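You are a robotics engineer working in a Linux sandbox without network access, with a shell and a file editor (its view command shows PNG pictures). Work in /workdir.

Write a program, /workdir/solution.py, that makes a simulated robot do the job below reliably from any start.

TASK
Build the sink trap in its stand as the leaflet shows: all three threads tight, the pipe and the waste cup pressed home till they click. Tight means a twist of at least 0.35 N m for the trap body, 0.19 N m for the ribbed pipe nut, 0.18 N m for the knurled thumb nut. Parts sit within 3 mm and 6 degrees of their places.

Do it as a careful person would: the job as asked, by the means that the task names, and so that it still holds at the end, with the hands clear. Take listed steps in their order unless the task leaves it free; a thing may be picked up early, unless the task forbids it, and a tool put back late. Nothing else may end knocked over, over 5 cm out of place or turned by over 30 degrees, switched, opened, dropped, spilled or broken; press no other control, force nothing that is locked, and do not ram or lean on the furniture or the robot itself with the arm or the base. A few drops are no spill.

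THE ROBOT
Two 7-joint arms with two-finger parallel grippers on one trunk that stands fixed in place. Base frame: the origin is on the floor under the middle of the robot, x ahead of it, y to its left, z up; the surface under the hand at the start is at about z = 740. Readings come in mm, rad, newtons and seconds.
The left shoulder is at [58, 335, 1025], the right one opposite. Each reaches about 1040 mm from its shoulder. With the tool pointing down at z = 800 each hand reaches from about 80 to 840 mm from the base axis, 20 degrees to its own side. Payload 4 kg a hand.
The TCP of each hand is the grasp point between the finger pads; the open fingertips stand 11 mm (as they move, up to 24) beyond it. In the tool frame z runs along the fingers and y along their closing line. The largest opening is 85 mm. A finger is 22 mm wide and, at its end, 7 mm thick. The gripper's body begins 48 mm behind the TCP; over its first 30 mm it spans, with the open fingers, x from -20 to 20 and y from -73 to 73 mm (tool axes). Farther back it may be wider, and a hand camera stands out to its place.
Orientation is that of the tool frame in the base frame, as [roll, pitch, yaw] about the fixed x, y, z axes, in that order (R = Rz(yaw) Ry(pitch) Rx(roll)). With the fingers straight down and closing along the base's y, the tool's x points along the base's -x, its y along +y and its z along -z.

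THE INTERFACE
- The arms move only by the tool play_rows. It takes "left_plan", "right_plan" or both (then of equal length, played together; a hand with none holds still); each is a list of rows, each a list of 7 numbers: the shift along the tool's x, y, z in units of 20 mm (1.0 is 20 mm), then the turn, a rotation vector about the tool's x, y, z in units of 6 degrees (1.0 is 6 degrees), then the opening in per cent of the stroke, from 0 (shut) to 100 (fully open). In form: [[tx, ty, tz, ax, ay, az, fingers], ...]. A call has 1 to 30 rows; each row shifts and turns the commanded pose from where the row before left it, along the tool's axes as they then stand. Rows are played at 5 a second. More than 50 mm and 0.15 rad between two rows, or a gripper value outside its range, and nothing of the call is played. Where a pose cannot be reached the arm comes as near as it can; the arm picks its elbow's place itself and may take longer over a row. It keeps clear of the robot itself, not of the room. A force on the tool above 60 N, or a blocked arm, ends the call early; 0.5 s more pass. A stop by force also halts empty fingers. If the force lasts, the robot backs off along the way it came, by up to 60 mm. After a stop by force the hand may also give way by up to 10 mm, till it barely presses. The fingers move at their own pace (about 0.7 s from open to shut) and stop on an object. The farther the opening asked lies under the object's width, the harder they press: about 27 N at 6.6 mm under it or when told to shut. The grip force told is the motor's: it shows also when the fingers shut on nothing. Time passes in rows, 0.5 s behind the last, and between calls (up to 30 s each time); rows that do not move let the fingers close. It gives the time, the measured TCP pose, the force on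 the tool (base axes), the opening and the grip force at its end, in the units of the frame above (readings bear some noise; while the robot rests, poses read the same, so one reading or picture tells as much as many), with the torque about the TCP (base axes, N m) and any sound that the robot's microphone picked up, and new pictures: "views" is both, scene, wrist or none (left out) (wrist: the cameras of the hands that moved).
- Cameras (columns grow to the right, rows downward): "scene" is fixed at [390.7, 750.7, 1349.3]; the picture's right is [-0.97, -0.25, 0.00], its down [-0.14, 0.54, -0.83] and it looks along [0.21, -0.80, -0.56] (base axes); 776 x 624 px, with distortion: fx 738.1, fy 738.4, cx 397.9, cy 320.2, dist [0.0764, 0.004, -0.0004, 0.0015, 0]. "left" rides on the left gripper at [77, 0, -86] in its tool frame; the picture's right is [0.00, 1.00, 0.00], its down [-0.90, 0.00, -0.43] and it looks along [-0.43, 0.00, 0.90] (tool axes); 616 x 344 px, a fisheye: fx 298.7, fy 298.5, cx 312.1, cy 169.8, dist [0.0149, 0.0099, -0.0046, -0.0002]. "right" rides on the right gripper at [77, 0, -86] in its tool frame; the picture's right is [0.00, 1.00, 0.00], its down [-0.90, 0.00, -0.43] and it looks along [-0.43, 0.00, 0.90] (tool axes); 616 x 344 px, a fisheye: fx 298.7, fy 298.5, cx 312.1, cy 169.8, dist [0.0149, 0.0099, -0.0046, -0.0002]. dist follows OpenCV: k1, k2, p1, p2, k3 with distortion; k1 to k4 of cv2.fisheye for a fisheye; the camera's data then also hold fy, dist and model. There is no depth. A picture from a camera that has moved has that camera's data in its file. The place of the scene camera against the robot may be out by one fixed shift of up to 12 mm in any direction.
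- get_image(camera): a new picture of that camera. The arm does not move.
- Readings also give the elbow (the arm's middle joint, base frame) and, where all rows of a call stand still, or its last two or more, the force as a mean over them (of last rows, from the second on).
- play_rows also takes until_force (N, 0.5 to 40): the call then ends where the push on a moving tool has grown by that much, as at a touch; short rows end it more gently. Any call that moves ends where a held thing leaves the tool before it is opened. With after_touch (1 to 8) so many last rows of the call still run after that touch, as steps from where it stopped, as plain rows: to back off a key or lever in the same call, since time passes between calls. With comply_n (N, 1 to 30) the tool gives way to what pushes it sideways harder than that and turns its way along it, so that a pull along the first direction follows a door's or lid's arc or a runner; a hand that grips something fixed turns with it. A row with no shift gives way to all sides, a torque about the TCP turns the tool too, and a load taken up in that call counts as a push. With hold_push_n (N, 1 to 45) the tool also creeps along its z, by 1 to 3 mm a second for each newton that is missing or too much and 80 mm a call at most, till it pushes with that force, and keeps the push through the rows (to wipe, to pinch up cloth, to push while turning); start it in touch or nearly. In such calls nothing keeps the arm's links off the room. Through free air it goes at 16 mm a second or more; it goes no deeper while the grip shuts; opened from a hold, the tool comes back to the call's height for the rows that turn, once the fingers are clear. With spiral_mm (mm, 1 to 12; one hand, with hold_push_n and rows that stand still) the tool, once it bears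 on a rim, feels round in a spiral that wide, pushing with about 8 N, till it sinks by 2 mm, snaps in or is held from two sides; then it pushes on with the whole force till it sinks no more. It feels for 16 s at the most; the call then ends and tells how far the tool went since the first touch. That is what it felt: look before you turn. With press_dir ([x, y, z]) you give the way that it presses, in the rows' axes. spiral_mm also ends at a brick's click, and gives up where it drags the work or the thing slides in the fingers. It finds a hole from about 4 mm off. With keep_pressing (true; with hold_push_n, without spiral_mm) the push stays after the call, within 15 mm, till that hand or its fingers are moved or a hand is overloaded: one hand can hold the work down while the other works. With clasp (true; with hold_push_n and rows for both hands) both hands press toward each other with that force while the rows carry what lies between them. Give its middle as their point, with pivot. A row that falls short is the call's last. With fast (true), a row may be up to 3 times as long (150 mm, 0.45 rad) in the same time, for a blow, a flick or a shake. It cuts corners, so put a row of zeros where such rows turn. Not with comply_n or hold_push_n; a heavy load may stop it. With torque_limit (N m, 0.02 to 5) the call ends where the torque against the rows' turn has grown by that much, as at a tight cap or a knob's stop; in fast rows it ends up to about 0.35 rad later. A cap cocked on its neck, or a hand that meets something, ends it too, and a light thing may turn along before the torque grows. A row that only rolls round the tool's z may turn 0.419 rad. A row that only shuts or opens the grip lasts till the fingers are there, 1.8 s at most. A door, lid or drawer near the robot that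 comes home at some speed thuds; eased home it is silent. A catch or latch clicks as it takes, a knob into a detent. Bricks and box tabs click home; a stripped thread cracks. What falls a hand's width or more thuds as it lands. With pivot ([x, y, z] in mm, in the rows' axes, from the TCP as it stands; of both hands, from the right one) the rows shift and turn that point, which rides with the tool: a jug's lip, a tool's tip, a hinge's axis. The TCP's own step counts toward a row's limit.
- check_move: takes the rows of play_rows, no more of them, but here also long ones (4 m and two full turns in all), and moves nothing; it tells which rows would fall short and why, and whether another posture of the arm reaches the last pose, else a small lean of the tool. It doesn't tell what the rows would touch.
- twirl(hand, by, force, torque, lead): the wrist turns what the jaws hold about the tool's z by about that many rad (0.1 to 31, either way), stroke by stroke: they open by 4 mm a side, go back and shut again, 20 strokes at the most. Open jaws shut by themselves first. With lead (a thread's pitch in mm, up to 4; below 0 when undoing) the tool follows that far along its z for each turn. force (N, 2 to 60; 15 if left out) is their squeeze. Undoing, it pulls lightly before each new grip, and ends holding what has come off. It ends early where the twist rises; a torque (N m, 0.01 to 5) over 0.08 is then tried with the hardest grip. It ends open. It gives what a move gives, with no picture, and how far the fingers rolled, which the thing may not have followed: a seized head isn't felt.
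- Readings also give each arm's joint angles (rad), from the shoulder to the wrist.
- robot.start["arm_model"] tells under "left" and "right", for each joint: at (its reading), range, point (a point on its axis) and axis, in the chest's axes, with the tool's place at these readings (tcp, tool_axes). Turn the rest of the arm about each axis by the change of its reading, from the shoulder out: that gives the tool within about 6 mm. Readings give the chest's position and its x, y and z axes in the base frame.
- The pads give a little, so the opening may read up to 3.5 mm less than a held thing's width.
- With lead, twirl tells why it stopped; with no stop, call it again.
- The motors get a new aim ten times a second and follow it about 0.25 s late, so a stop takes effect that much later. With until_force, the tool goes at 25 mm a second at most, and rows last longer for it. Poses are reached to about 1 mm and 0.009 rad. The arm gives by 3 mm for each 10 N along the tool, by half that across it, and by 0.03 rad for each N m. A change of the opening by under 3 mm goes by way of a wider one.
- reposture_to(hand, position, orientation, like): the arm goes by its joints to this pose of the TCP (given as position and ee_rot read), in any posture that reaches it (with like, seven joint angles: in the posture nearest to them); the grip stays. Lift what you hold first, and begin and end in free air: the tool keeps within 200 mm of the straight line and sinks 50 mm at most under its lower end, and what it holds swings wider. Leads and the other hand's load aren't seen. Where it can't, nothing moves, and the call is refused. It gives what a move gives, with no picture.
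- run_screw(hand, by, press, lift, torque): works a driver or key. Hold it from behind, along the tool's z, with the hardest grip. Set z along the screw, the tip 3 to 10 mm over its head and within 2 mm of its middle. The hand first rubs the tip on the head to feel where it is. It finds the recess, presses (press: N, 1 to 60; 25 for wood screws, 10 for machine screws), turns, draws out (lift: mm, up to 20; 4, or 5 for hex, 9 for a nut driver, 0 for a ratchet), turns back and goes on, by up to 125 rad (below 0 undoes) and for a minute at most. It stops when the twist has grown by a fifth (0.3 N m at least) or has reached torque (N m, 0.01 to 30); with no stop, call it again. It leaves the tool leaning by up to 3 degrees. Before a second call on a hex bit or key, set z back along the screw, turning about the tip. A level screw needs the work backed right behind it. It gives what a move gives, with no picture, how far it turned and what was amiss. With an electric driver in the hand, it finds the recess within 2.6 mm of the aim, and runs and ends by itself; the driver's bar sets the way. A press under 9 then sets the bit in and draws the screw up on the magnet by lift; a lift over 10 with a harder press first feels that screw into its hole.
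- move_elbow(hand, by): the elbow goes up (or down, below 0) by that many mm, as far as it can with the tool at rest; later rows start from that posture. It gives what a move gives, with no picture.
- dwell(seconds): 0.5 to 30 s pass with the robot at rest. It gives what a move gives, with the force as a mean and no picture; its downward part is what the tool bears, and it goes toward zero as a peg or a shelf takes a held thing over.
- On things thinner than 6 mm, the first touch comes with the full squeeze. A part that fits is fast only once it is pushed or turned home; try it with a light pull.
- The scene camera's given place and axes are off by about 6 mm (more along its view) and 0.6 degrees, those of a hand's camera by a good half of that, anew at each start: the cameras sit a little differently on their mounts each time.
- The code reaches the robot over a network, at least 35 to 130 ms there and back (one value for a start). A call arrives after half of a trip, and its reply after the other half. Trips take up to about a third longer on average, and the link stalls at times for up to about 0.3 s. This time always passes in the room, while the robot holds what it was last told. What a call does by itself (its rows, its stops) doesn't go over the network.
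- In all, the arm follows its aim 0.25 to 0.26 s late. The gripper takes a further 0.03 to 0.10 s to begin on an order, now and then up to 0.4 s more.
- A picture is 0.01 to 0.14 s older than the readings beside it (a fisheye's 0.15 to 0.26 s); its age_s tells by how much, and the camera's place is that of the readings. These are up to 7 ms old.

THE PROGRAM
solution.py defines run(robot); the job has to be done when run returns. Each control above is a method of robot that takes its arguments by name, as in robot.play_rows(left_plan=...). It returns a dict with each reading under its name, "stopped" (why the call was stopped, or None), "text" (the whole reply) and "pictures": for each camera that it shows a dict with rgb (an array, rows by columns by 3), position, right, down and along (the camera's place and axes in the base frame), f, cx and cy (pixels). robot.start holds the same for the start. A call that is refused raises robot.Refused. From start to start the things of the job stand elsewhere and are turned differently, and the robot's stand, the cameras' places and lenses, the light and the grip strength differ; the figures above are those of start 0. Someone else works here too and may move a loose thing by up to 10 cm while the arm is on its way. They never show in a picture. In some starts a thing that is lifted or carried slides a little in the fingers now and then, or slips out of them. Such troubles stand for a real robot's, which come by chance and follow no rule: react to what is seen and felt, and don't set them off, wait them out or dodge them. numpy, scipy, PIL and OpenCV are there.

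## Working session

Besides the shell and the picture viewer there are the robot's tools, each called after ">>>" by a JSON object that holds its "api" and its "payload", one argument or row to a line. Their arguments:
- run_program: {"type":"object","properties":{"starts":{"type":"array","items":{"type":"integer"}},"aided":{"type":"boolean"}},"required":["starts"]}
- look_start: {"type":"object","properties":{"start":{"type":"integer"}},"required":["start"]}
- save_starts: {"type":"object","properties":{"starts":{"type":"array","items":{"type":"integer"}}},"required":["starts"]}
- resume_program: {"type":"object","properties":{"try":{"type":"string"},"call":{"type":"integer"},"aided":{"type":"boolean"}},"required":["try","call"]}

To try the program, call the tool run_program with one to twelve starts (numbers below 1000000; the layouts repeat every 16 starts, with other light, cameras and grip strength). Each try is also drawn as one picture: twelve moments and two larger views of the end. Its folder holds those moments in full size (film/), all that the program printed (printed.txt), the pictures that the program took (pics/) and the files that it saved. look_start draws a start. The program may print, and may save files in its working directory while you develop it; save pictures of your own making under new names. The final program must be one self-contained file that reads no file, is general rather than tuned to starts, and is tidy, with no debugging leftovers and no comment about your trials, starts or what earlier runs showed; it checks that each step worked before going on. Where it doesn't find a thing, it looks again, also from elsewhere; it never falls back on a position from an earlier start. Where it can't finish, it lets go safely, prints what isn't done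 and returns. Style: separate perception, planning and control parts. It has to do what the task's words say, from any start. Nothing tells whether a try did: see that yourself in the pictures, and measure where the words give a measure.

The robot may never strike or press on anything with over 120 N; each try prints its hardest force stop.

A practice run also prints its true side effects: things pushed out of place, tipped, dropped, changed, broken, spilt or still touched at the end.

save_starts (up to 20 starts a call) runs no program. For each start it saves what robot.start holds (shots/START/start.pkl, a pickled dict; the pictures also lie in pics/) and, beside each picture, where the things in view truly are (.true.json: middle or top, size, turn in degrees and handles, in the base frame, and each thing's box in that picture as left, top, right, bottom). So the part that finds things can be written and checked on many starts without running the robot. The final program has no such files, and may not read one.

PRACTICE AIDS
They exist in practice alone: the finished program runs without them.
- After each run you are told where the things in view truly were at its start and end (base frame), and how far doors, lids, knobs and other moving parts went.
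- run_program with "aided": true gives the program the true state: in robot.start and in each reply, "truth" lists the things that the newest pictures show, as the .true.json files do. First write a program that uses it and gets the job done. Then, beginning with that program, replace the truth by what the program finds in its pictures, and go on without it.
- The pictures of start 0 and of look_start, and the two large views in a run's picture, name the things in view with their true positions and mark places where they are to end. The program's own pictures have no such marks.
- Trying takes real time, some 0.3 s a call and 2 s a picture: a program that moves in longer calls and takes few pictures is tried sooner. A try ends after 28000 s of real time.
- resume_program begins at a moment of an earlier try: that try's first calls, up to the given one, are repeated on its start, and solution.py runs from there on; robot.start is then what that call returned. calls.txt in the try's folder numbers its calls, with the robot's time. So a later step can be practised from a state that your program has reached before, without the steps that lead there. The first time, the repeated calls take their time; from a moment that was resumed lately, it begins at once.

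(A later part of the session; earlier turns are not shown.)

```bash
cd /workdir; cat src/h_control.py | grep -v '#dev$'; cat src/a_head.py
```

```text
# ---------------------------------------------------------------- control

def row_between(a, b, opening):
    spin = Rotation.from_matrix(a.R.T @ b.R).as_rotvec(degrees=True)
    return [float(value) for value in (*into_frame(a, b.p) / 20, *spin / 6, min(opening / 0.85, 100))]


def rows_through(poses, opening):
    return [row_between(a, b, opening) for a, b in zip(poses, poses[1:])]


def evenly(a, b, count):
    return [a.towards(b, share) for share in np.linspace(0, 1, max(int(np.ceil(count)), 1) + 1)]


def eased(start, stops):
    """Poses a row apart through the stops, slower near each."""
    poses = [start]
    for a, b in zip([start, *stops], stops):
        t = np.linspace(0, 1, int(effort(a, b) / 38) + 2)[1:]
        poses += [a.towards(b, share) for share in (t + 3 * t ** 2 - 2 * t ** 3) / 2]
    return poses


class Rig:
    """Drives the arms, and keeps what the world knows of them up to date."""
    WRIST_DOWN, WRIST_UP = [0, 0.1, 0, 1.9, 0, 1.1, 0], [0, 0.5, 0, 2.3, 0, -1.0, 0]

    def __init__(self, robot, world):
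        self.robot, self.world, self.reply, self.sounds = robot, world, robot.start, []
        chest = Place(np.array(self.reply["chest position"], float), np.array(self.reply["chest axes"], float).T)
        self.chains = {arm: Chain(self.reply["arm_model"][arm.name], chest) for arm in world.arms}
        for arm in world.arms:
            arm.pose = arm.above(self.read(arm, "position"), 180 - self.wrist_angle(arm))
        self.note(robot.start)

    def read(self, arm, name):
        return np.array(self.reply[f"{arm.name}_{name}"], float)

    def wrist_angle(self, arm):
        return np.degrees(self.read(arm, "joint angles")[6])

    def note(self, reply):
        before = [self.wrist_angle(arm) for arm in self.world.arms]
        self.reply = {**self.reply, **reply, "pictures": None}
        self.sounds += [word for line in reply["text"].splitlines() if line.startswith("heard")
                        for word in re.findall(r"\w+", line)]
        for arm, angle in zip(self.world.arms, before):
            R = Rotation.from_euler("xyz", self.read(arm, "ee_rot")).as_matrix()
            rolled = arm.side * (angle - self.wrist_angle(arm))
            arm.pose = Pose.of(self.read(arm, "position"), R, arm.pose.yaw + rolled)
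            arm.opening = float(self.read(arm, "opening"))
        return reply

    def heard(self, sound):
        """Whether that sound has come since this was last asked."""
        count = len(self.sounds)
        self.sounds = [word for word in self.sounds if word != sound]
        return len(self.sounds) < count

    def play(self, plans, **options):
        """Plays each arm's rows. Returns whether one of the options' limits stopped them."""
        count = max(len(rows) for rows in plans.values())
        plans = {f"{arm.name}_plan": rows + [[0.0] * 6 + rows[-1][6:]] * (count - len(rows))
                 for arm, rows in plans.items()}
        for first in range(0, count, 30):
            stopped = self.note(self.robot.play_rows(
                **{name: rows[first:first + 30] for name, rows in plans.items()}, **options))["stopped"] or ""
            for arm in self.world.arms:
                if arm.part and ("left the tool" in stopped or arm.opening < GRIPS[arm.part].width / 3):
                    name, arm.part = arm.part.name, None
                    raise Trouble(f"the {name} left the fingers")
            if stopped and "asked" not in stopped:
                raise Trouble(f"a move was stopped: {stopped}")
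            if stopped:
                return True
        return False

    def follow(self, ways, still=0):
        """Moves arms through their lists of poses, and rests for so many rows.

        Before an elbow would swing far out or come near a wall, the move is broken off to bring that elbow in.
        """
        paths = {arm: eased(arm.pose, way) + [way[-1]] * still for arm, way in ways.items()}
        while paths:
            count = min(self.safe_rows(arm, path) for arm, path in paths.items())
            self.play({arm: rows_through(path[:count + 1], arm.asked) for arm, path in paths.items()})
            paths = {arm: path[count:] for arm, path in paths.items() if path[count + 1:]}

    def safe_rows(self, arm, path):
        """How many rows of the path may be played now, once the elbow has been brought in if that is called for."""
        count = self.rows_within(arm, path, arm.ELBOW_ROOM, arm.ELBOW_SWING)
        if count < 4:
            self.raise_elbow(arm, beyond=35)
            count = self.rows_within(arm, path, arm.ELBOW_ROOM, arm.ELBOW_SWING)
        if count < 4:
            count = min(self.rows_within(arm, path, arm.ELBOW_ROOM - 25, np.inf), 4)
        if count == 0:
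            raise Trouble(f"the {arm.name} elbow has no room")
        return count

    def rows_within(self, arm, path, gap, swing):
        """For how many rows the elbow keeps that gap to the walls and within that swing, or at least does no worse."""
        room, elbows = self.world.room, self.chains[arm].elbows(self.read(arm, "joint angles"), path)
        gaps = room.wall_distance(elbows) if room else np.full(len(path), gap)
        swings = np.linalg.norm(elbows - [arm.elbow(pose) for pose in path], axis=1)
        bad = (gaps < min(gap, gaps[0] - 2)) | (swings > max(swing, swings[0] + 30))
        return int(bad.argmax()) - 1 if bad.any() else 1000

    def move(self, arm, *way, still=0):
        self.follow({arm: way}, still)

    def travel(self, goals, still=0):
        """Takes arms to their goals by clear paths."""
        for tries in range(3):
            for arm in goals:
                lean, wrist_flipped = np.linalg.norm(arm.pose.lean), abs(self.read(arm, "joint angles")[4]) > 1.9
                if lean < 35 and wrist_flipped or lean < 70 and tries == 2:
                    self.unwind(arm)
            self.follow({arm: route(self.world, arm, goal) for arm, goal in goals.items()}, still)
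            for arm in goals:
                self.raise_elbow(arm, beyond=arm.ELBOW_SWING)
            goals = {arm: goal for arm, goal in goals.items() if effort(arm.pose, goal) > 12}
            if not goals:
                return
        raise Trouble("a hand did not get to its goal")

    def unwind(self, arm):
        """Takes an arm whose joints are wound up out to its side, and there into its usual posture."""
        with suppress(Trouble):
            self.move(arm, *route(self.world, arm, replace(arm.pose, p=arm.home.p)))
        if arm.pose.p[2] > arm.home.p[2] - 60:
            self.reposture(arm, arm.home)

    def raise_elbow(self, arm, beyond):
        """Takes the elbow back up if it has swung out or down by more than that."""
        off = arm.elbow(arm.pose) - self.read(arm, "elbow")
        if np.linalg.norm(off) > beyond:
            self.note(self.robot.move_elbow(hand=arm.name, by=float(np.clip(off[2] + 5, 10, 300))))

    def reposture(self, arm, pose):
        """Takes the arm to its home or level pose, with the elbow up and the wrist unwound."""
        like = self.WRIST_UP if pose is arm.level else self.WRIST_DOWN
        orientation = Rotation.from_matrix(pose.R).as_euler("xyz").tolist()
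        try:
            self.note(self.robot.reposture_to(
                hand=arm.name, position=pose.p.tolist(), orientation=orientation, like=like))
            arm.pose = arm.pose_at(arm.pose.p, arm.pose.R)
        except self.robot.Refused:
            self.move(arm, *route(self.world, arm, pose))

    def can_reach(self, arm, pose):
        if np.linalg.norm(pose.lean) < 25:
            return True
        over = arm.drawn_in(pose.backed(45).at_height(max(pose.p[2], 900)))
        rows = rows_through(evenly(arm.pose, over, 10) + evenly(over, pose, 3)[1:], arm.asked)
        return "fall short" not in self.robot.check_move(**{f"{arm.name}_plan": rows})["text"]

    def align(self, arm, goal, within=0.45):
        """Brings the hand to a pose close by, to a fraction of a millimetre."""
        for gain in (1.0, 0.8, 0.7, 0.6, 0.6):
            if np.linalg.norm((goal.p - arm.pose.p) * (1, 1, 0.8)) > within or effort(arm.pose, goal) > 4:
                self.move(arm, arm.pose.towards(goal, gain), still=1)

    def feel(self, arm, goal, force, step):
        """Moves in steps of so many mm till it meets that force. Returns whether it did."""
        path = evenly(arm.pose, goal, effort(arm.pose, goal) / step)
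        return self.play({arm: rows_through(path, arm.asked)}, until_force=force)

    def fingers(self, arm, opening):
        """Opens or shuts the fingers; how far they came tells whether they hold anything."""
        arm.asked = opening
        self.note(self.robot.play_rows(**{f"{arm.name}_plan": [row_between(arm.pose, arm.pose, opening)]}))

    def close_in_stages(self, arm, widths, rise=0.0):
        """Closes through these openings, drawing back so that the fingertips stay level or rise by so much."""
        poses = [arm.pose.backed(finger_reach(width) - finger_reach(widths[0]) + up)
                 for width, up in zip(widths, np.linspace(0, rise, len(widths)))]
        arm.asked = widths[-1]
        self.play({arm: [row_between(a, b, width) for a, b, width in zip(poses[:1] + poses, poses, widths)]})

    def turning_room(self, arm):
        """How far the hand can still turn clockwise."""
        return min(LAST_TWIST - arm.twist(arm.pose), self.wrist_angle(arm) + 160)

    def roll(self, arm, angle, pace, **options):
        """Turns the hand clockwise by `pace` degrees a row. Returns how far it turned, and whether it met a limit."""
        start = arm.pose
        path = evenly(start, replace(start, yaw=start.yaw - angle), abs(angle) / pace)
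        stopped = self.play({arm: rows_through(path, arm.asked)}, **options)
        return start.yaw - arm.pose.yaw, stopped

    def wait(self, seconds):
        self.note(self.robot.dwell(seconds=seconds))

    def look(self, arm):
        picture = self.note(self.robot.get_image(camera=arm.name))["pictures"][arm.name]
        return View(picture, arm.mount, arm.pose, arm.opening)

    def look_from(self, goals):
        self.travel(goals, still=2)
        return [self.look(arm) for arm in goals]
"""Builds the sink trap in its stand.

Parts of this file: the parts' shapes, geometry, perception, planning, control, the job.
Lengths are in mm, angles in degrees and forces in newtons, all in the base frame.
"""
import heapq
import itertools
import re
from contextlib import suppress
from copy import copy
from dataclasses import dataclass, field, replace
from functools import cache, cached_property

import cv2
import numpy as np
from scipy import ndimage
from scipy.optimize import linear_sum_assignment
from scipy.spatial.transform import Rotation

UP = np.array([0.0, 0.0, 1.0])


class Trouble(Exception):
    """A step did not come out as planned."""
```

```bash
cd /workdir; cat src/e_view.py | grep -v '#dev$'; grep -n "SEALS" -B3 -A6 src/d_parts.py src/g_plan.py | head -80
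```

```text
# ---------------------------------------------------------------- perception: pictures

class Mount:
    """How a hand's camera really sits, against its given place: a shift and a turn in its own axes."""

    def __init__(self):
        self.set(np.zeros(6))

    def set(self, error):
        self.error, self.place = error, Place(error[:3], turn(error[3:]))


class View:
    """One picture of a hand's camera."""

    def __init__(self, picture, mount, tool, opening):
        self.rgb = np.asarray(picture["rgb"], np.uint8)
        axes = np.array([picture["right"], picture["down"], picture["along"]], float).T
        self.given = Place(np.array(picture["position"], float), Rotation.from_matrix(axes).as_matrix())
        self.focal = np.array([picture["f"], picture.get("fy", picture["f"])], float)
        self.centre = np.array([picture["cx"], picture["cy"]], float)
        self.dist = np.array(picture["dist"], float)
        self.mount, self.tool, self.opening = mount, tool, opening
        self.size = np.array(self.rgb.shape[1::-1])

    @property
    def camera(self):
        return carried_by(self.given, self.mount.place)

    def bend(self, angle):
        k, square = self.dist, angle * angle
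        return angle * (1 + square * (k[0] + square * (k[1] + square * (k[2] + square * k[3]))))

    def project(self, points):
        q = into_frame(self.camera, points)
        off = np.hypot(q[..., 0], q[..., 1]) + 1e-9
        bent = self.bend(np.minimum(np.arctan2(off, q[..., 2]), 1.45))
        return self.centre + self.focal * q[..., :2] * (bent / off)[..., None]

    def sample(self, image, pixels, smooth=True):
        """The image's values at these pixels, and zero outside it."""
        flat = np.asarray(pixels, np.float32).reshape(-1, 2)
        padded = np.pad(flat, ((0, -len(flat) % 512), (0, 0))).reshape(-1, 512, 2)
        values = cv2.remap(image, padded, None, cv2.INTER_CUBIC if smooth else cv2.INTER_NEAREST)
        return values.reshape(-1, *image.shape[2:])[:len(flat)].reshape(pixels.shape[:-1] + image.shape[2:])

    def on_plane(self, frame):
        """Where the line of sight of every second pixel meets the frame's x-y plane, in that frame."""
        flat = (np.indices(self.size).T[::2, ::2] + 0.5 - self.centre) / self.focal
        table = np.linspace(0, 1.45, 200)
        angle = np.interp(np.linalg.norm(flat, axis=-1, keepdims=True), self.bend(table), table)
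        camera = relative_to(frame, self.camera)
        rays = np.dstack([unit(flat) * np.sin(angle), np.cos(angle)]) @ camera.R.T
        return camera.p + rays * (camera.p[2] / np.maximum(-rays[..., 2:], 1e-3))

    def paint(self, hulls, frame):
        """The pixels covered by convex sets of points given in a frame."""
        mask = np.zeros(self.rgb.shape[:2], np.uint8)
        pixels = np.rint(self.project(from_frame(frame, np.vstack(hulls))) * 8).astype(np.int32)
        for corners in np.split(pixels, np.cumsum([len(hull) for hull in hulls])[:-1]):
            cv2.fillConvexPoly(mask, cv2.convexHull(corners), 1, shift=3)
        return mask

    def outline(self, part, place):
        """The pixels that a part covers."""
        mask = np.zeros(self.rgb.shape[:2], np.uint8)
        for piece in part.pieces:
            solid = self.paint(piece.hulls, place)
            if piece.bore:
                solid[self.paint(piece.bore[:1], place) & self.paint(piece.bore[1:], place) > 0] = 0
            mask |= solid
        return mask

    @cached_property
    def usable(self):
        """1 where neither the hand's own fingers nor the lens's dark corners are in the way."""
        hidden = self.paint([block.skin(15) for block in finger_blocks(self.opening)], self.tool)
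        rows, columns = np.indices(hidden.shape)
        hidden[np.hypot(columns - self.size[0] / 2, rows - self.size[1] / 2) > 0.53 * self.size[0]] = 1
        hidden[[0, -1]] = hidden[:, [0, -1]] = 1
        return 1 - cv2.dilate(hidden, np.ones((5, 5), np.uint8))

    @cached_property
    def tints(self):
        """How red, blue and bright each pixel is; the green board sets the white balance and the exposure."""
        light = np.log(cv2.GaussianBlur(self.rgb.astype(np.float32), (0, 0), 0.7) + 8)
        red, blue, bright = light[..., 0] - light[..., 1], light[..., 2] - light[..., 1], light[..., 1]
        board = (red < -0.24) & (blue < -0.04) & (blue > -0.42) & (bright > 4)
        if board.sum() < 1500:
            return red - 0.02, blue + 0.05, bright - np.median(bright) + 0.2
        return (red - np.clip(np.median(red[board]) + 0.39, -0.1, 0.1),
                blue - np.clip(np.median(blue[board]) + 0.17, -0.15, 0.1), bright - np.median(bright[board]))

    def likeness(self, colour):
        """How much each pixel looks like the colour, from -1 to 1; 0 where it does not tell."""
        red, blue, bright = self.tints
        green, wood = -0.92 * red - 0.4 * blue, 0.55 * red - 0.83 * blue
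        lit, tests = 1, {
            "green": [(green, 0.15, 0.3), (blue, 0.1, 0)],
            "blue": [(blue, 0.05, 0.3)],
            "red": [(red, 0.15, 0.5), (blue + 0.3 * red, -0.25, -0.05)],
            "brown": [(wood, 0.36, 0.52), (red, 0.1, 0.25)],
        }.get(colour)
        if colour == "black":
            groove = cv2.morphologyEx(bright, cv2.MORPH_BLACKHAT, np.ones((19, 19), np.uint8))
            tests = [(bright, -0.3, -0.6), (groove, 0.25, 0.65), (green, 0.58, 0.42)]
        elif tests is None:
            lit = np.clip((bright + 1.2) / 0.5, 0, 1)
            tests = [(green, 0.27, 0.13), (wood, 0.24, 0.12), (blue, 0.25, 0.15), (red, 0.4, 0.3)]
            tests += {"white": [(np.maximum(bright, -0.6), -1, 0.3)],
                      "grey": [(np.minimum(bright, 0.6), 1.2, 0.2)]}.get(colour, [])
        return (np.minimum.reduce([ramp(*test) for test in tests]) * lit * self.usable).astype(np.float32)


def ramp(values, low, high):
    """-1 at `low` and 1 at `high`."""
    return np.clip((values - low) / (high - low), 0, 1) * 2 - 1


# ---------------------------------------------------------------- perception: fitting a shape to edges

STANDS_OUT_BY = {"white": (0, 0, 1), "black": (0, -1, 0), "red": (1, -1, 0), "blue": (0, -1, 1)}


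@dataclass
class Edges:
    """Points on a model's edges, as a view shows them. Where `sided`, the normal points off the part."""
    points: np.ndarray
    pixels: np.ndarray
    normals: np.ndarray
    sided: np.ndarray
    weights: np.ndarray


def in_sight(view, points, things):
    """Which of the points the view shows, with none of these things before them."""
    keep = view.sample(view.usable, view.project(points), smooth=False) > 0
    steps = np.geomspace(0.8, 110, 45)[:, None]
    for thing, where in things:
        sight = points[keep, None] + steps * unit(view.camera.p - points[keep])[:, None]
        keep[keep] = thing.distance(where, sight).min(1, initial=1) > -0.2
    return keep


def visible_edges(view, part, place, others=(), spacing=2.5):
    found = [piece.edges(into_frame(place, view.camera.p), spacing) for piece in part.pieces]
    points, along, out = (np.vstack(column) @ place.R.T for column in zip(*found))
    keep = in_sight(view, points + place.p, [(part, place), *others])
    points = points[keep] + place.p
    pixels = view.project(points)
    along = (view.project(points + along[keep] / 10) - pixels) * 10
    normals = unit(along)[:, ::-1] * [1, -1]
    outward = ((view.project(points + out[keep] / 10) - pixels) * normals).sum(1)
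    return Edges(points, pixels, normals * np.where(outward < 0, -1, 1)[:, None], outward != 0,
                 np.minimum(np.linalg.norm(along, axis=1) / 3, 1))


def edge_peaks(view, edges, colour, reach):
    """Along each normal: the offsets (pixels) at which the picture has edges, and their strength, 0 to 1."""
    offsets = np.arange(-reach - 1.5, reach + 2, 0.5)
    line = edges.pixels[:, None] + offsets[:, None] * edges.normals[:, None]
    aside = edges.normals[:, None, ::-1] * [1.2, -1.2]
    shades = np.sqrt(sum(view.sample(view.rgb, line + k * aside).astype(float) for k in (-1, 0, 1)) / 3 + 25)
    change = shades[:, 2:] - shades[:, :-2]
    slope = np.linalg.norm(change, axis=-1)
    before, here, after = slope[:, :-2], slope[:, 1:-1], slope[:, 2:]
    shift = np.clip((after - before) / np.maximum(4 * here - 2 * before - 2 * after, 1e-6), -0.5, 0.5)
    strength = np.where((here > before) & (here >= after), here ** 2 / (here ** 2 + 0.5 ** 2), 0)
    wrong_way = edges.sided[:, None] & (change[:, 1:-1] @ STANDS_OUT_BY.get(colour, (0, 0, 0)) > 0)
    return offsets[2:-2] + shift / 2, strength * np.where(wrong_way, 0.25, 1) * edges.weights[:, None]


def edge_rates(view, edges, about, axes):
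    """How far each edge point moves along its normal for a shift (mm) and a turn (degrees) about a point."""
    pull = np.stack([((view.project(edges.points + d) - edges.pixels) * edges.normals).sum(1) / 0.05
                     for d in np.eye(3) * 0.05], 1)
    return np.hstack([pull @ axes, np.radians(np.cross(edges.points - about, pull)) @ axes])


def agreement(offsets, strength, expected, width):
    return strength * np.exp(-0.5 * ((offsets - expected[..., None]) / width) ** 2)


def best_guess(offsets, strength, rates, spread, count=2500):
    """The one of many trial moves that puts most of the model's edges on edges of the picture."""
    reach, some = offsets.shape[1] / 4, slice(None, None, 1 + len(rates) // 400)
    table, rates = ndimage.maximum_filter1d(strength[some], 3, axis=1), rates[some]
    table = np.pad(ndimage.gaussian_filter1d(table, 1.5, axis=1), ((0, 0), (1, 1))).astype(np.float32)
    chance, best = np.random.default_rng(0), np.zeros(len(spread))
    for scale in (1.0, 0.4):
        trials = np.vstack([best, best + chance.normal(size=(count, len(spread))) * spread * scale])
        cells = np.clip((trials @ rates.T + reach) * 2 + 1, 0, table.shape[1] - 1).astype(int)
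        best = trials[table[np.arange(len(table)), cells].sum(1).argmax()]
    return best


@dataclass
class Fit:
    """A place, and what share of the model's edges the pictures show there."""
    place: Place
    edges: float


def fit_edges(views, part, place, spread, others=(), axes=np.eye(3), mount=None, search=True, pivot=None):
    """Moves a part's model till its edges lie on those in the pictures.

    `spread` tells how far off the given place may be: mm along, then degrees about, the three `axes`
    through its middle or the `pivot`.
    With `mount`, the error of that camera mount is fitted too. Blur may swell or shrink the outline a little.
    """
    spread = np.array([*spread, *([3, 3, 3, 0.4, 0.4, 0.4] if mount else []), 0.6], float)
    moved, step = np.concatenate([np.zeros(6), mount.error if mount else [], [0]]), np.zeros(len(spread))
    for reach, widths in [(16 if search else 6, (2.0, 1.5)), (6, (1.5, 1.2, 1.0)), (3, (0.9, 0.8, 0.7))]:
        about, found = part.middle(place) if pivot is None else pivot, []
        for view in views:
            edges = visible_edges(view, part, place, others)
            if len(edges.points):
                rates = [edge_rates(view, edges, about, axes), edges.sided]
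                if mount:
                    rates.insert(1, -edge_rates(view, edges, view.camera.p, view.camera.R))
                found.append((*edge_peaks(view, edges, part.colour, reach), np.column_stack(rates), edges.weights))
        if not found:
            return Fit(place, 0.0)
        offsets, strength, rates, length = (np.concatenate(column) for column in zip(*found))
        step = best_guess(offsets, strength, rates, spread) if reach > 6 else np.append(step[:-1] * 0, step[-1])
        for width in np.repeat(widths, 2):
            weights = agreement(offsets, strength, rates @ step, width)
            total = weights.sum(1)
            aim = (weights * offsets).sum(1) / (total + 1e-9)
            weighted = rates.T * np.minimum(total, 1) * 0.3
            step = np.linalg.solve(weighted @ rates + np.diag(spread ** -2), weighted @ aim - moved / spread ** 2)
        place = place.turned(turn(axes @ step[3:6]), about).moved(axes @ step[:3])
        moved[:-1] += step[:-1]
        if mount:
            mount.set(moved[6:-1])
    return Fit(place, agreement(offsets, strength, rates @ step, 0.8).max(1).sum() / length.sum())
src/g_plan.py-54-LYING_GRIPS = {BODY: [BARREL, GRIPS[BODY]], FLANGE: [Grip(4, 6, 36)]}
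src/g_plan.py-55-THREADS = {BODY: Thread(3, 2.0, 16, 0.35, 0.6), PIPE_NUT: Thread(3, 2.4, 33, 0.19, 0.42),
src/g_plan.py-56-           THUMB_NUT: Thread(6, 1.0, 39, 0.18, 0.28)}
src/g_plan.py:57:SEALS = {BOWL_SEAL: Seal(12, ((8, 0),), 6, 12, 50), PIPE_SEAL: Seal(54.5, ((13, 3), (6, 0.2)), 3.2, 3, 33.5),
src/g_plan.py-58-         GASKET: Seal(3, ((5, 0),), 6, 5, 47)}
src/g_plan.py-59-FIRST_TWIST, LAST_TWIST = 45, 320
src/g_plan.py-60-SEATED_WITHIN = {BOWL: 6, BODY: 2.2, PIPE_NUT: 9, FLANGE: 7, THUMB_NUT: 3.4}
src/g_plan.py-61-SNAPS = (PIPE, CUP)
src/g_plan.py-62-PRESSING_OPENINGS = {PIPE: 22.0, CUP: 38.0, FLANGE: 42.0, THUMB_NUT: 6.0}
src/g_plan.py-63-SEATS = {STAND: 0, BOWL: 20, BOWL_SEAL: 70, BODY: 74, PIPE: 118.5, PIPE_SEAL: 142, PIPE_NUT: 133, CUP: 180,
--
src/g_plan.py-214-
src/g_plan.py-215-    def rim(self, seal):
src/g_plan.py-216-        """The height of the rim that a seal has to pass."""
src/g_plan.py:217:        return self.seat(seal).p[2] + SEALS[seal].drop
src/g_plan.py-218-
src/g_plan.py-219-    def top(self):
src/g_plan.py-220-        return max(part.highest(self.places[part]) for part in self.built)
src/g_plan.py-221-
src/g_plan.py-222-    def clearance(self, arm, pose, opening, ignore=(), now=False, ground=True):
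src/g_plan.py-223-        """The least distance from the hand in that pose to the room and the parts.
```

```bash
cd /workdir; cat src/d_parts.py; cat dev/hooks.py; ls runs | tail -40; ls w | tail -50
```

```text
# ---------------------------------------------------------------- the parts and the hand

@dataclass(frozen=True, eq=False)
class Part:
    name: str
    colour: str
    pieces: tuple

    @cached_property
    def height(self):
        return self.skin[:, 2].max()

    @cached_property
    def radius(self):
        return self.pieces[0].profile[:, 0].max()

    def distance(self, place, points):
        local = into_frame(place, points)
        return np.min([piece.distance(local) for piece in self.pieces], 0)

    @property
    def round(self):
        return self not in (STAND, BODY)

    @property
    def is_seal(self):
        return self.height < 8

    @cached_property
    def skin(self):
        return np.unique(np.vstack([hull for piece in self.pieces for hull in piece.hulls]).round(3), axis=0)

    @cached_property
    def span(self):
        """How far it reaches from its middle."""
        return np.linalg.norm(self.skin - UP * self.height / 2, axis=1).max()

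    def middle(self, place):
        return place.at(self.height / 2)

    def flipped(self, place):
        return place.turned(turn(place.R[:, 1] * 180), self.middle(place))

    def lowest(self, place):
        return from_frame(place, self.skin)[:, 2].min()

    def highest(self, place):
        return from_frame(place, self.skin)[:, 2].max()


OUTLET = Place(np.array([0.0, 0.0, 31.0]), turn([0, 90, 0]))
STAND = Part("stand", "brown", (
    Lathe([(41, 20), (41, 42.5), (39.5, 44), (28.5, 44), (27.5, 20)]), Block((-75, -65, 0), (75, 65, 20))))
BOWL = Part("bowl", "white", (
    Lathe([(0, 0), (24, 0), (27, 3), (27, 41), (29.7, 44.7), (29.7, 50), (24, 50), (24, 60.5), (22.5, 62),
           (20.4, 62), (20.4, 5), (0, 5)]),))
BOWL_SEAL = Part("bowl seal", "black", (
    Lathe([(27, 0), (28.5, 0.5), (28.9, 2), (28.5, 3.5), (26.8, 4), (25.1, 3.5), (24.5, 2), (24.9, 0.6)]),))
BODY = Part("trap body", "white", (
    Lathe([(28.7, 0), (28.7, 49.7), (24, 55.3), (19, 55.3), (19, 68), (16.8, 68), (16.8, 42.3), (25, 42.3), (25, 0)]),
    Lathe([(16, 22), (16, 49.5), (13.5, 49.5), (13.5, 22)], OUTLET)))
PIPE = Part("inlet pipe", "white", (
    Lathe([(15.5, 0), (15.5, 78), (13.8, 78), (13.8, 0)], band=[(15.8, 68), (15.8, 71.2)]),))
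PIPE_SEAL = Part("pipe seal", "red", (Lathe([(19.4, 0), (19.4, 5.5), (18.6, 6), (16.7, 6), (17, 0)]),))
PIPE_NUT = Part("pipe nut", "white", (
    Lathe([(24.5, 0), (24.5, 17.8), (23.2, 19.3), (16.3, 19.3), (16.3, 17.5), (20.8, 17.5), (20.8, 0)]),))
CUP = Part("waste cup", "grey", (
    Lathe([(0, 20), (15.7, 20), (15.7, 0), (19.5, 0), (19.5, 21.5), (28.5, 28.2), (28.5, 40.2), (21.7, 40.2),
           (21.7, 43), (19.9, 43), (19.9, 27), (0, 27)]),
    Lathe([(0, 25), (3, 25), (3, 47), (1.5, 48.5), (0, 48.5)])))
GASKET = Part("sink gasket", "blue", (
    Lathe([(28.7, 0), (28.7, 4), (28.2, 4.5), (23.6, 4.5), (23.2, 4), (23.2, 0)]),))
FLANGE = Part("waste flange", "grey", (
    Lathe([(0, 0), (17, 0), (19.3, 12), (29.6, 12), (29.6, 13.6), (27.7, 15), (18.5, 15), (16.8, 12.5), (16, 1.8),
           (0, 1.8)]),))
THUMB_NUT = Part("thumb nut", "grey", (
    Lathe([(0, 10), (3.2, 10), (3.2, 0), (9.6, 0), (9.6, 3.5), (6.2, 7), (6.2, 14), (14.1, 19.3), (14.1, 28.7),
           (12.5, 31), (0, 31)]),))
DRYING_BOARD = Part("drying board", "green", (Block((-155, -410, 0), (155, 410, 7)),))
PARTS = (STAND, BOWL, BOWL_SEAL, BODY, PIPE, PIPE_SEAL, PIPE_NUT, CUP, GASKET, FLANGE, THUMB_NUT)
LYING = {CUP: 72, FLANGE: 45, THUMB_NUT: 78}


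def finger_blocks(opening):
    """The moving parts of a hand, in the tool frame."""
    tip, inner = finger_reach(opening), opening / 2
    return [Block((-half, side * near, tip - back), (half, side * far, tip - front))
            for side in (-1, 1)
            for half, near, far, front, back in [(11, inner, inner + 8, 0, 18), (11, inner, inner + 14, 18, 40),
                                                 (14, inner - 1, inner + 26, 40, 56),
                                                 (20, inner / 2 + 2, inner / 2 + 50, 56, 85)]]


HAND_BLOCKS = [Block((-38, -38, -230), (38, 38, -75)), Block((-52, -15, -118), (-33, 15, -75)),
               Block((38, -17, -135), (99, 17, -76)), Block((35, -48, -160), (77, 48, -135)),
               Block((-20, -62, -95), (20, 62, -60))]


@dataclass(frozen=True)
class Room:
    """The table with its drying board and the walls, placed by the board's middle; the leaflet; a stand's plate."""
    middle: np.ndarray
    leaflet: Place
    stand: Place = None

    TABLE_Z, BOARD_Z, RIB_Z = 740.0, 747.0, 754.0
    BOARD = np.array([155.0, 410.0])
    TABLE = np.array([[-415.0, -595.0], [385.0, 595.0]])
    RIBS = {BOWL_SEAL: (50, 160), PIPE_SEAL: (90, -150), GASKET: (-5, -270)}
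    LEAFLET = Block((0, -212, -200), (305, 212, 0))

    def ground(self, points):
        """The height of what things stand on."""
        flat = points[..., :2] - self.middle
        height = np.where((np.abs(flat) < self.BOARD).all(-1), self.BOARD_Z, self.TABLE_Z)
        for seal, rib in self.RIBS.items():
            height = np.where((np.abs(flat - rib) < (seal.radius + 6, 7.5)).all(-1), self.RIB_Z, height)
        if self.stand:
            plate = STAND.pieces[1]
            over = (np.abs(into_frame(self.stand, points)[..., :2]) < plate.half[:2]).all(-1)
            height = np.where(over, self.stand.p[2] + 2 * plate.half[2], height)
        return height

    def on_table(self, points, border=0):
        flat = points[..., :2] - self.middle
        return ((flat > self.TABLE[0] + border) & (flat < self.TABLE[1] - border)).all(-1)

    def rest(self, part, R, middle):
        """The part, turned by R, lowered to the ground with its middle over a point."""
        place = Place(np.array([*middle[:2], 0.0]) - R[:, 2] * part.height / 2, R)
        skin = from_frame(place, part.skin)
        return place.moved(UP * (self.ground(skin) - skin[:, 2]).max())

    def unsunk(self, part, place):
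        """The part, raised if it has been seen a little under the ground."""
        sunk = self.rest(part, place.R, part.middle(place)).p[2] - place.p[2]
        return place.moved(UP * sunk) if 0 < sunk < 5 else place

    def levelled(self, part, place):
        """The part set flat on the ground, on the end that is lower."""
        level = swing(place.axis, UP if place.tilt < 90 else -UP)
        return self.rest(part, level @ place.R, part.middle(place))

    def on_step(self, part, place):
        return np.ptp(self.ground(from_frame(place, part.skin))) > 0

    def leaning(self, part, place):
        """The part tipped off a step that runs under it, if there is one."""
        level = self.levelled(part, place)
        if not self.on_step(part, level):
            return None
        tipped = [self.rest(part, turn(heading(way) * tilt) @ level.R, part.middle(level))
                  for way in range(0, 360, 15) for tilt in range(6, 31, 2)]
        return min(tipped, key=lambda other: part.middle(other)[2])

    def settled(self, part, place):
        """Where a part comes to rest that is let go in this place."""
        tilt = 0 if place.tilt < 45 else LYING.get(part, 90)
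        axis = turn(heading(bearing(place.axis) + 90) * tilt) @ UP
        return self.rest(part, swing(place.axis, axis) @ place.R, part.middle(place))

    def wall_distance(self, points):
        flat = points[..., :2] - self.middle
        return np.minimum(flat[..., 1] - self.TABLE[0, 1], self.TABLE[1, 0] - flat[..., 0])

    def distance(self, points):
        """How far points are from the leaflet and the walls."""
        return np.minimum(self.wall_distance(points), self.LEAFLET.distance(into_frame(self.leaflet, points)))


# ======== development hooks
import pickle, os, time, traceback, copyreg
np.set_printoptions(precision=1, suppress=True, linewidth=250)
TRUE_NAMES = {STAND: 'trap stand', BOWL: 'trap bowl', BOWL_SEAL: 'bowl seal', BODY: 'trap body', PIPE: 'inlet pipe', PIPE_SEAL: 'pipe seal',
              PIPE_NUT: 'ribbed pipe nut', CUP: 'waste cup', GASKET: 'sink gasket', FLANGE: 'steel waste flange', THUMB_NUT: 'knurled thumb nut'}
class DEV: rig = None; truth = {}; pics = 0; calls = 0; out = None; n = 0; live = False
Pose.__repr__ = lambda s: 'P(%s y%.0f l%s)' % (s.p, s.yaw, np.array(s.lean).round())
Place.__repr__ = lambda s: 'L(%s t%.1f y%.0f)' % (s.p, s.tilt, s.yaw)
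Sighting.__repr__ = lambda s: '%s a%.0f s%.2f e%.2f' % (s.place, s.area, s.share, s.edges)
def trace(*a):
    if DEV.live: print('%4.0f #%d' % (DEV.rig.reply['time'] if DEV.rig else 0, DEV.calls), *a, file=DEV.out, flush=True)
    elif os.environ.get('TRACE'): print(*a)
def truly(part):
    t = DEV.truth.get(TRUE_NAMES[part])
    return '' if not t else 'T(%.0f %.0f z%.0f-%.0f t%d y%.0f)' % (*true_middle(part)[:2], *t['foot_top_z'], t['tilt'], t['yaw'])
def true_middle(part):
    t = DEV.truth[TRUE_NAMES[part]]; c = np.array(t['centre'], float)
    return c - heading(t['yaw']) * 10.5 if part is BODY else c
def report(tag, *parts):
    w = DEV.rig.world
    for part in parts:
        pl = w.places.get(part) or next((carried_by(a.pose, a.hold) for a in w.arms if a.part is part), None)
        err = part.middle(pl) - true_middle(part) if pl and TRUE_NAMES[part] in DEV.truth else ''
        trace('  >', tag, part.name, pl, 'err', err, truly(part))
def part_named(n): return next(p for p in (*PARTS, DRYING_BOARD) if p.name == n)
def plain(x):
    if isinstance(x, Part): return ('part', x.name)
    if isinstance(x, View): return ('view', x.number, x.mount.error, plain(Place(x.tool.p, x.tool.R)), x.opening, x.camera_name)
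    if isinstance(x, Fit): return [plain(x.place), x.edges]
    if isinstance(x, Place): return ('place', x.p, x.R)
    if isinstance(x, Pose): return ('pose', x.p, x.yaw, x.lean)
    if isinstance(x, Room): return ('room', x.middle, plain(x.leaflet), plain(x.stand))
    if isinstance(x, (list, tuple)): return [plain(y) for y in x]
    if isinstance(x, dict): return [[plain(k), plain(v)] for k, v in x.items()]
    if isinstance(x, Arm): return ('arm', x.name, plain(x.pose), x.opening, x.asked, plain(x.part), plain(x.hold))
    if isinstance(x, World): return ('world', plain(x.arms), plain(x.room), plain(x.places), plain(x.built), plain(x.site))
    if callable(x) or isinstance(x, Grasp): return None
    return x
def record(kind, **k):
    with open('log.pkl', 'ab') as f: pickle.dump(dict(kind=kind, call=DEV.calls, truth=dict(DEV.truth), **k), f)
def logged(name):
    f = globals()[name]
    def g(*a):
        if not DEV.live: return f(*a)
        args = plain(a); out = None
        try: out = f(*a); return out
        finally: record(name, args=args, out=plain(out))
    globals()[name] = g
for name in [n for n in globals() if n.startswith(('find_', 'plan_site', 'plan_direct', 'plan_moving', 'fit_mount')) and n not in ('find_alike', 'find_leaflet', 'find_tower')]: logged(name)
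_note, _look, _run = Rig.note, Rig.look, run
def note(s, reply):
    DEV.rig = s
    for t in reply.get('truth') or []: DEV.truth[t['name']] = t
    ex = [l[:200] for l in reply['text'].split('\n') if not l.startswith(('left_', 'right_', 'chest', 'time')) and 'joints allow' not in l and 'was asked' not in l and 'amount asked' not in l and l != 'taken']
    r = _note(s, reply)
    if ex and DEV.calls: trace('  !', ex)
    return r
def look(s, arm):
    v = _look(s, arm); v.number = DEV.pics; v.camera_name = arm.name; DEV.pics += 1
    record('picture', number=v.number, png=cv2.imencode('.png', v.rgb)[1], data=dict(position=v.given.p, right=v.given.R[:, 0], down=v.given.R[:, 1], along=v.given.R[:, 2], f=v.focal[0], fy=v.focal[1], cx=v.centre[0], cy=v.centre[1], dist=v.dist))
    return v
class Counting:
    def __init__(s, r): s.r = r
    def __getattr__(s, n):
        a = getattr(s.r, n)
        if n in ('start', 'Refused'): return a
        def g(**k):
            DEV.calls += 1
            return a(**k)
        return g
def run(robot):
    DEV.live = True; DEV.out = open('trace.txt', 'w')
    import builtins; say = builtins.print
    globals()['print'] = lambda *a, **k: (say(*a, **k), None if 'file' in k else trace('PRINT', *a))
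    try: _run(Counting(robot))
    except Exception:
        trace(traceback.format_exc()); say(traceback.format_exc()[-600:]); record('crash', args=plain([DEV.rig.world]))
    import resource; say('time', DEV.rig.reply['time'], 'cpu', round(time.process_time()), 'calls', DEV.calls, 'pics', DEV.pics, 'MB', resource.getrusage(0).ru_maxrss // 1000)
Rig.note, Rig.look = note, look
049_start112
049_start113
049_start114
049_start115
049_start116
049_start117
049_start119
049_start121
049_start122
049_start125
049_start126
049_start127
050_start100
051_start100
052_start100
053_start80
053_start81
053_start82
053_start83
053_start84
053_start86
053_start87
053_start88
053_start90
053_start92
053_start93
053_start95
054_start3
055_start128
055_start129
055_start130
055_start131
055_start132
055_start134
055_start135
055_start136
055_start137
055_start138
055_start141
055_start142
q6.py
q6.txt
q7.py
q8.py
q8.txt
r1.png
r1.py
r2.py
r3.py
s1.py
s2.py
s3.py
s4.py
s5.py
sealcases.pkl
sets.py
sol_049.py
src_034
src_053
t1.py
t2.png
t2.py
t3.py
t4.py
t4_0.txt
t4_1.txt
t5.py
t6.py
t7.py
t8.py
t9.py
tab.py
top.txt
u1.py
u2.py
u3.py
u4.py
u5.py
u6.py
u7.py
u8.py
u9.py
v1.py
v1a.txt
v1b.txt
v2.py
v3.py
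v4.py
v5.py
v6.py
```

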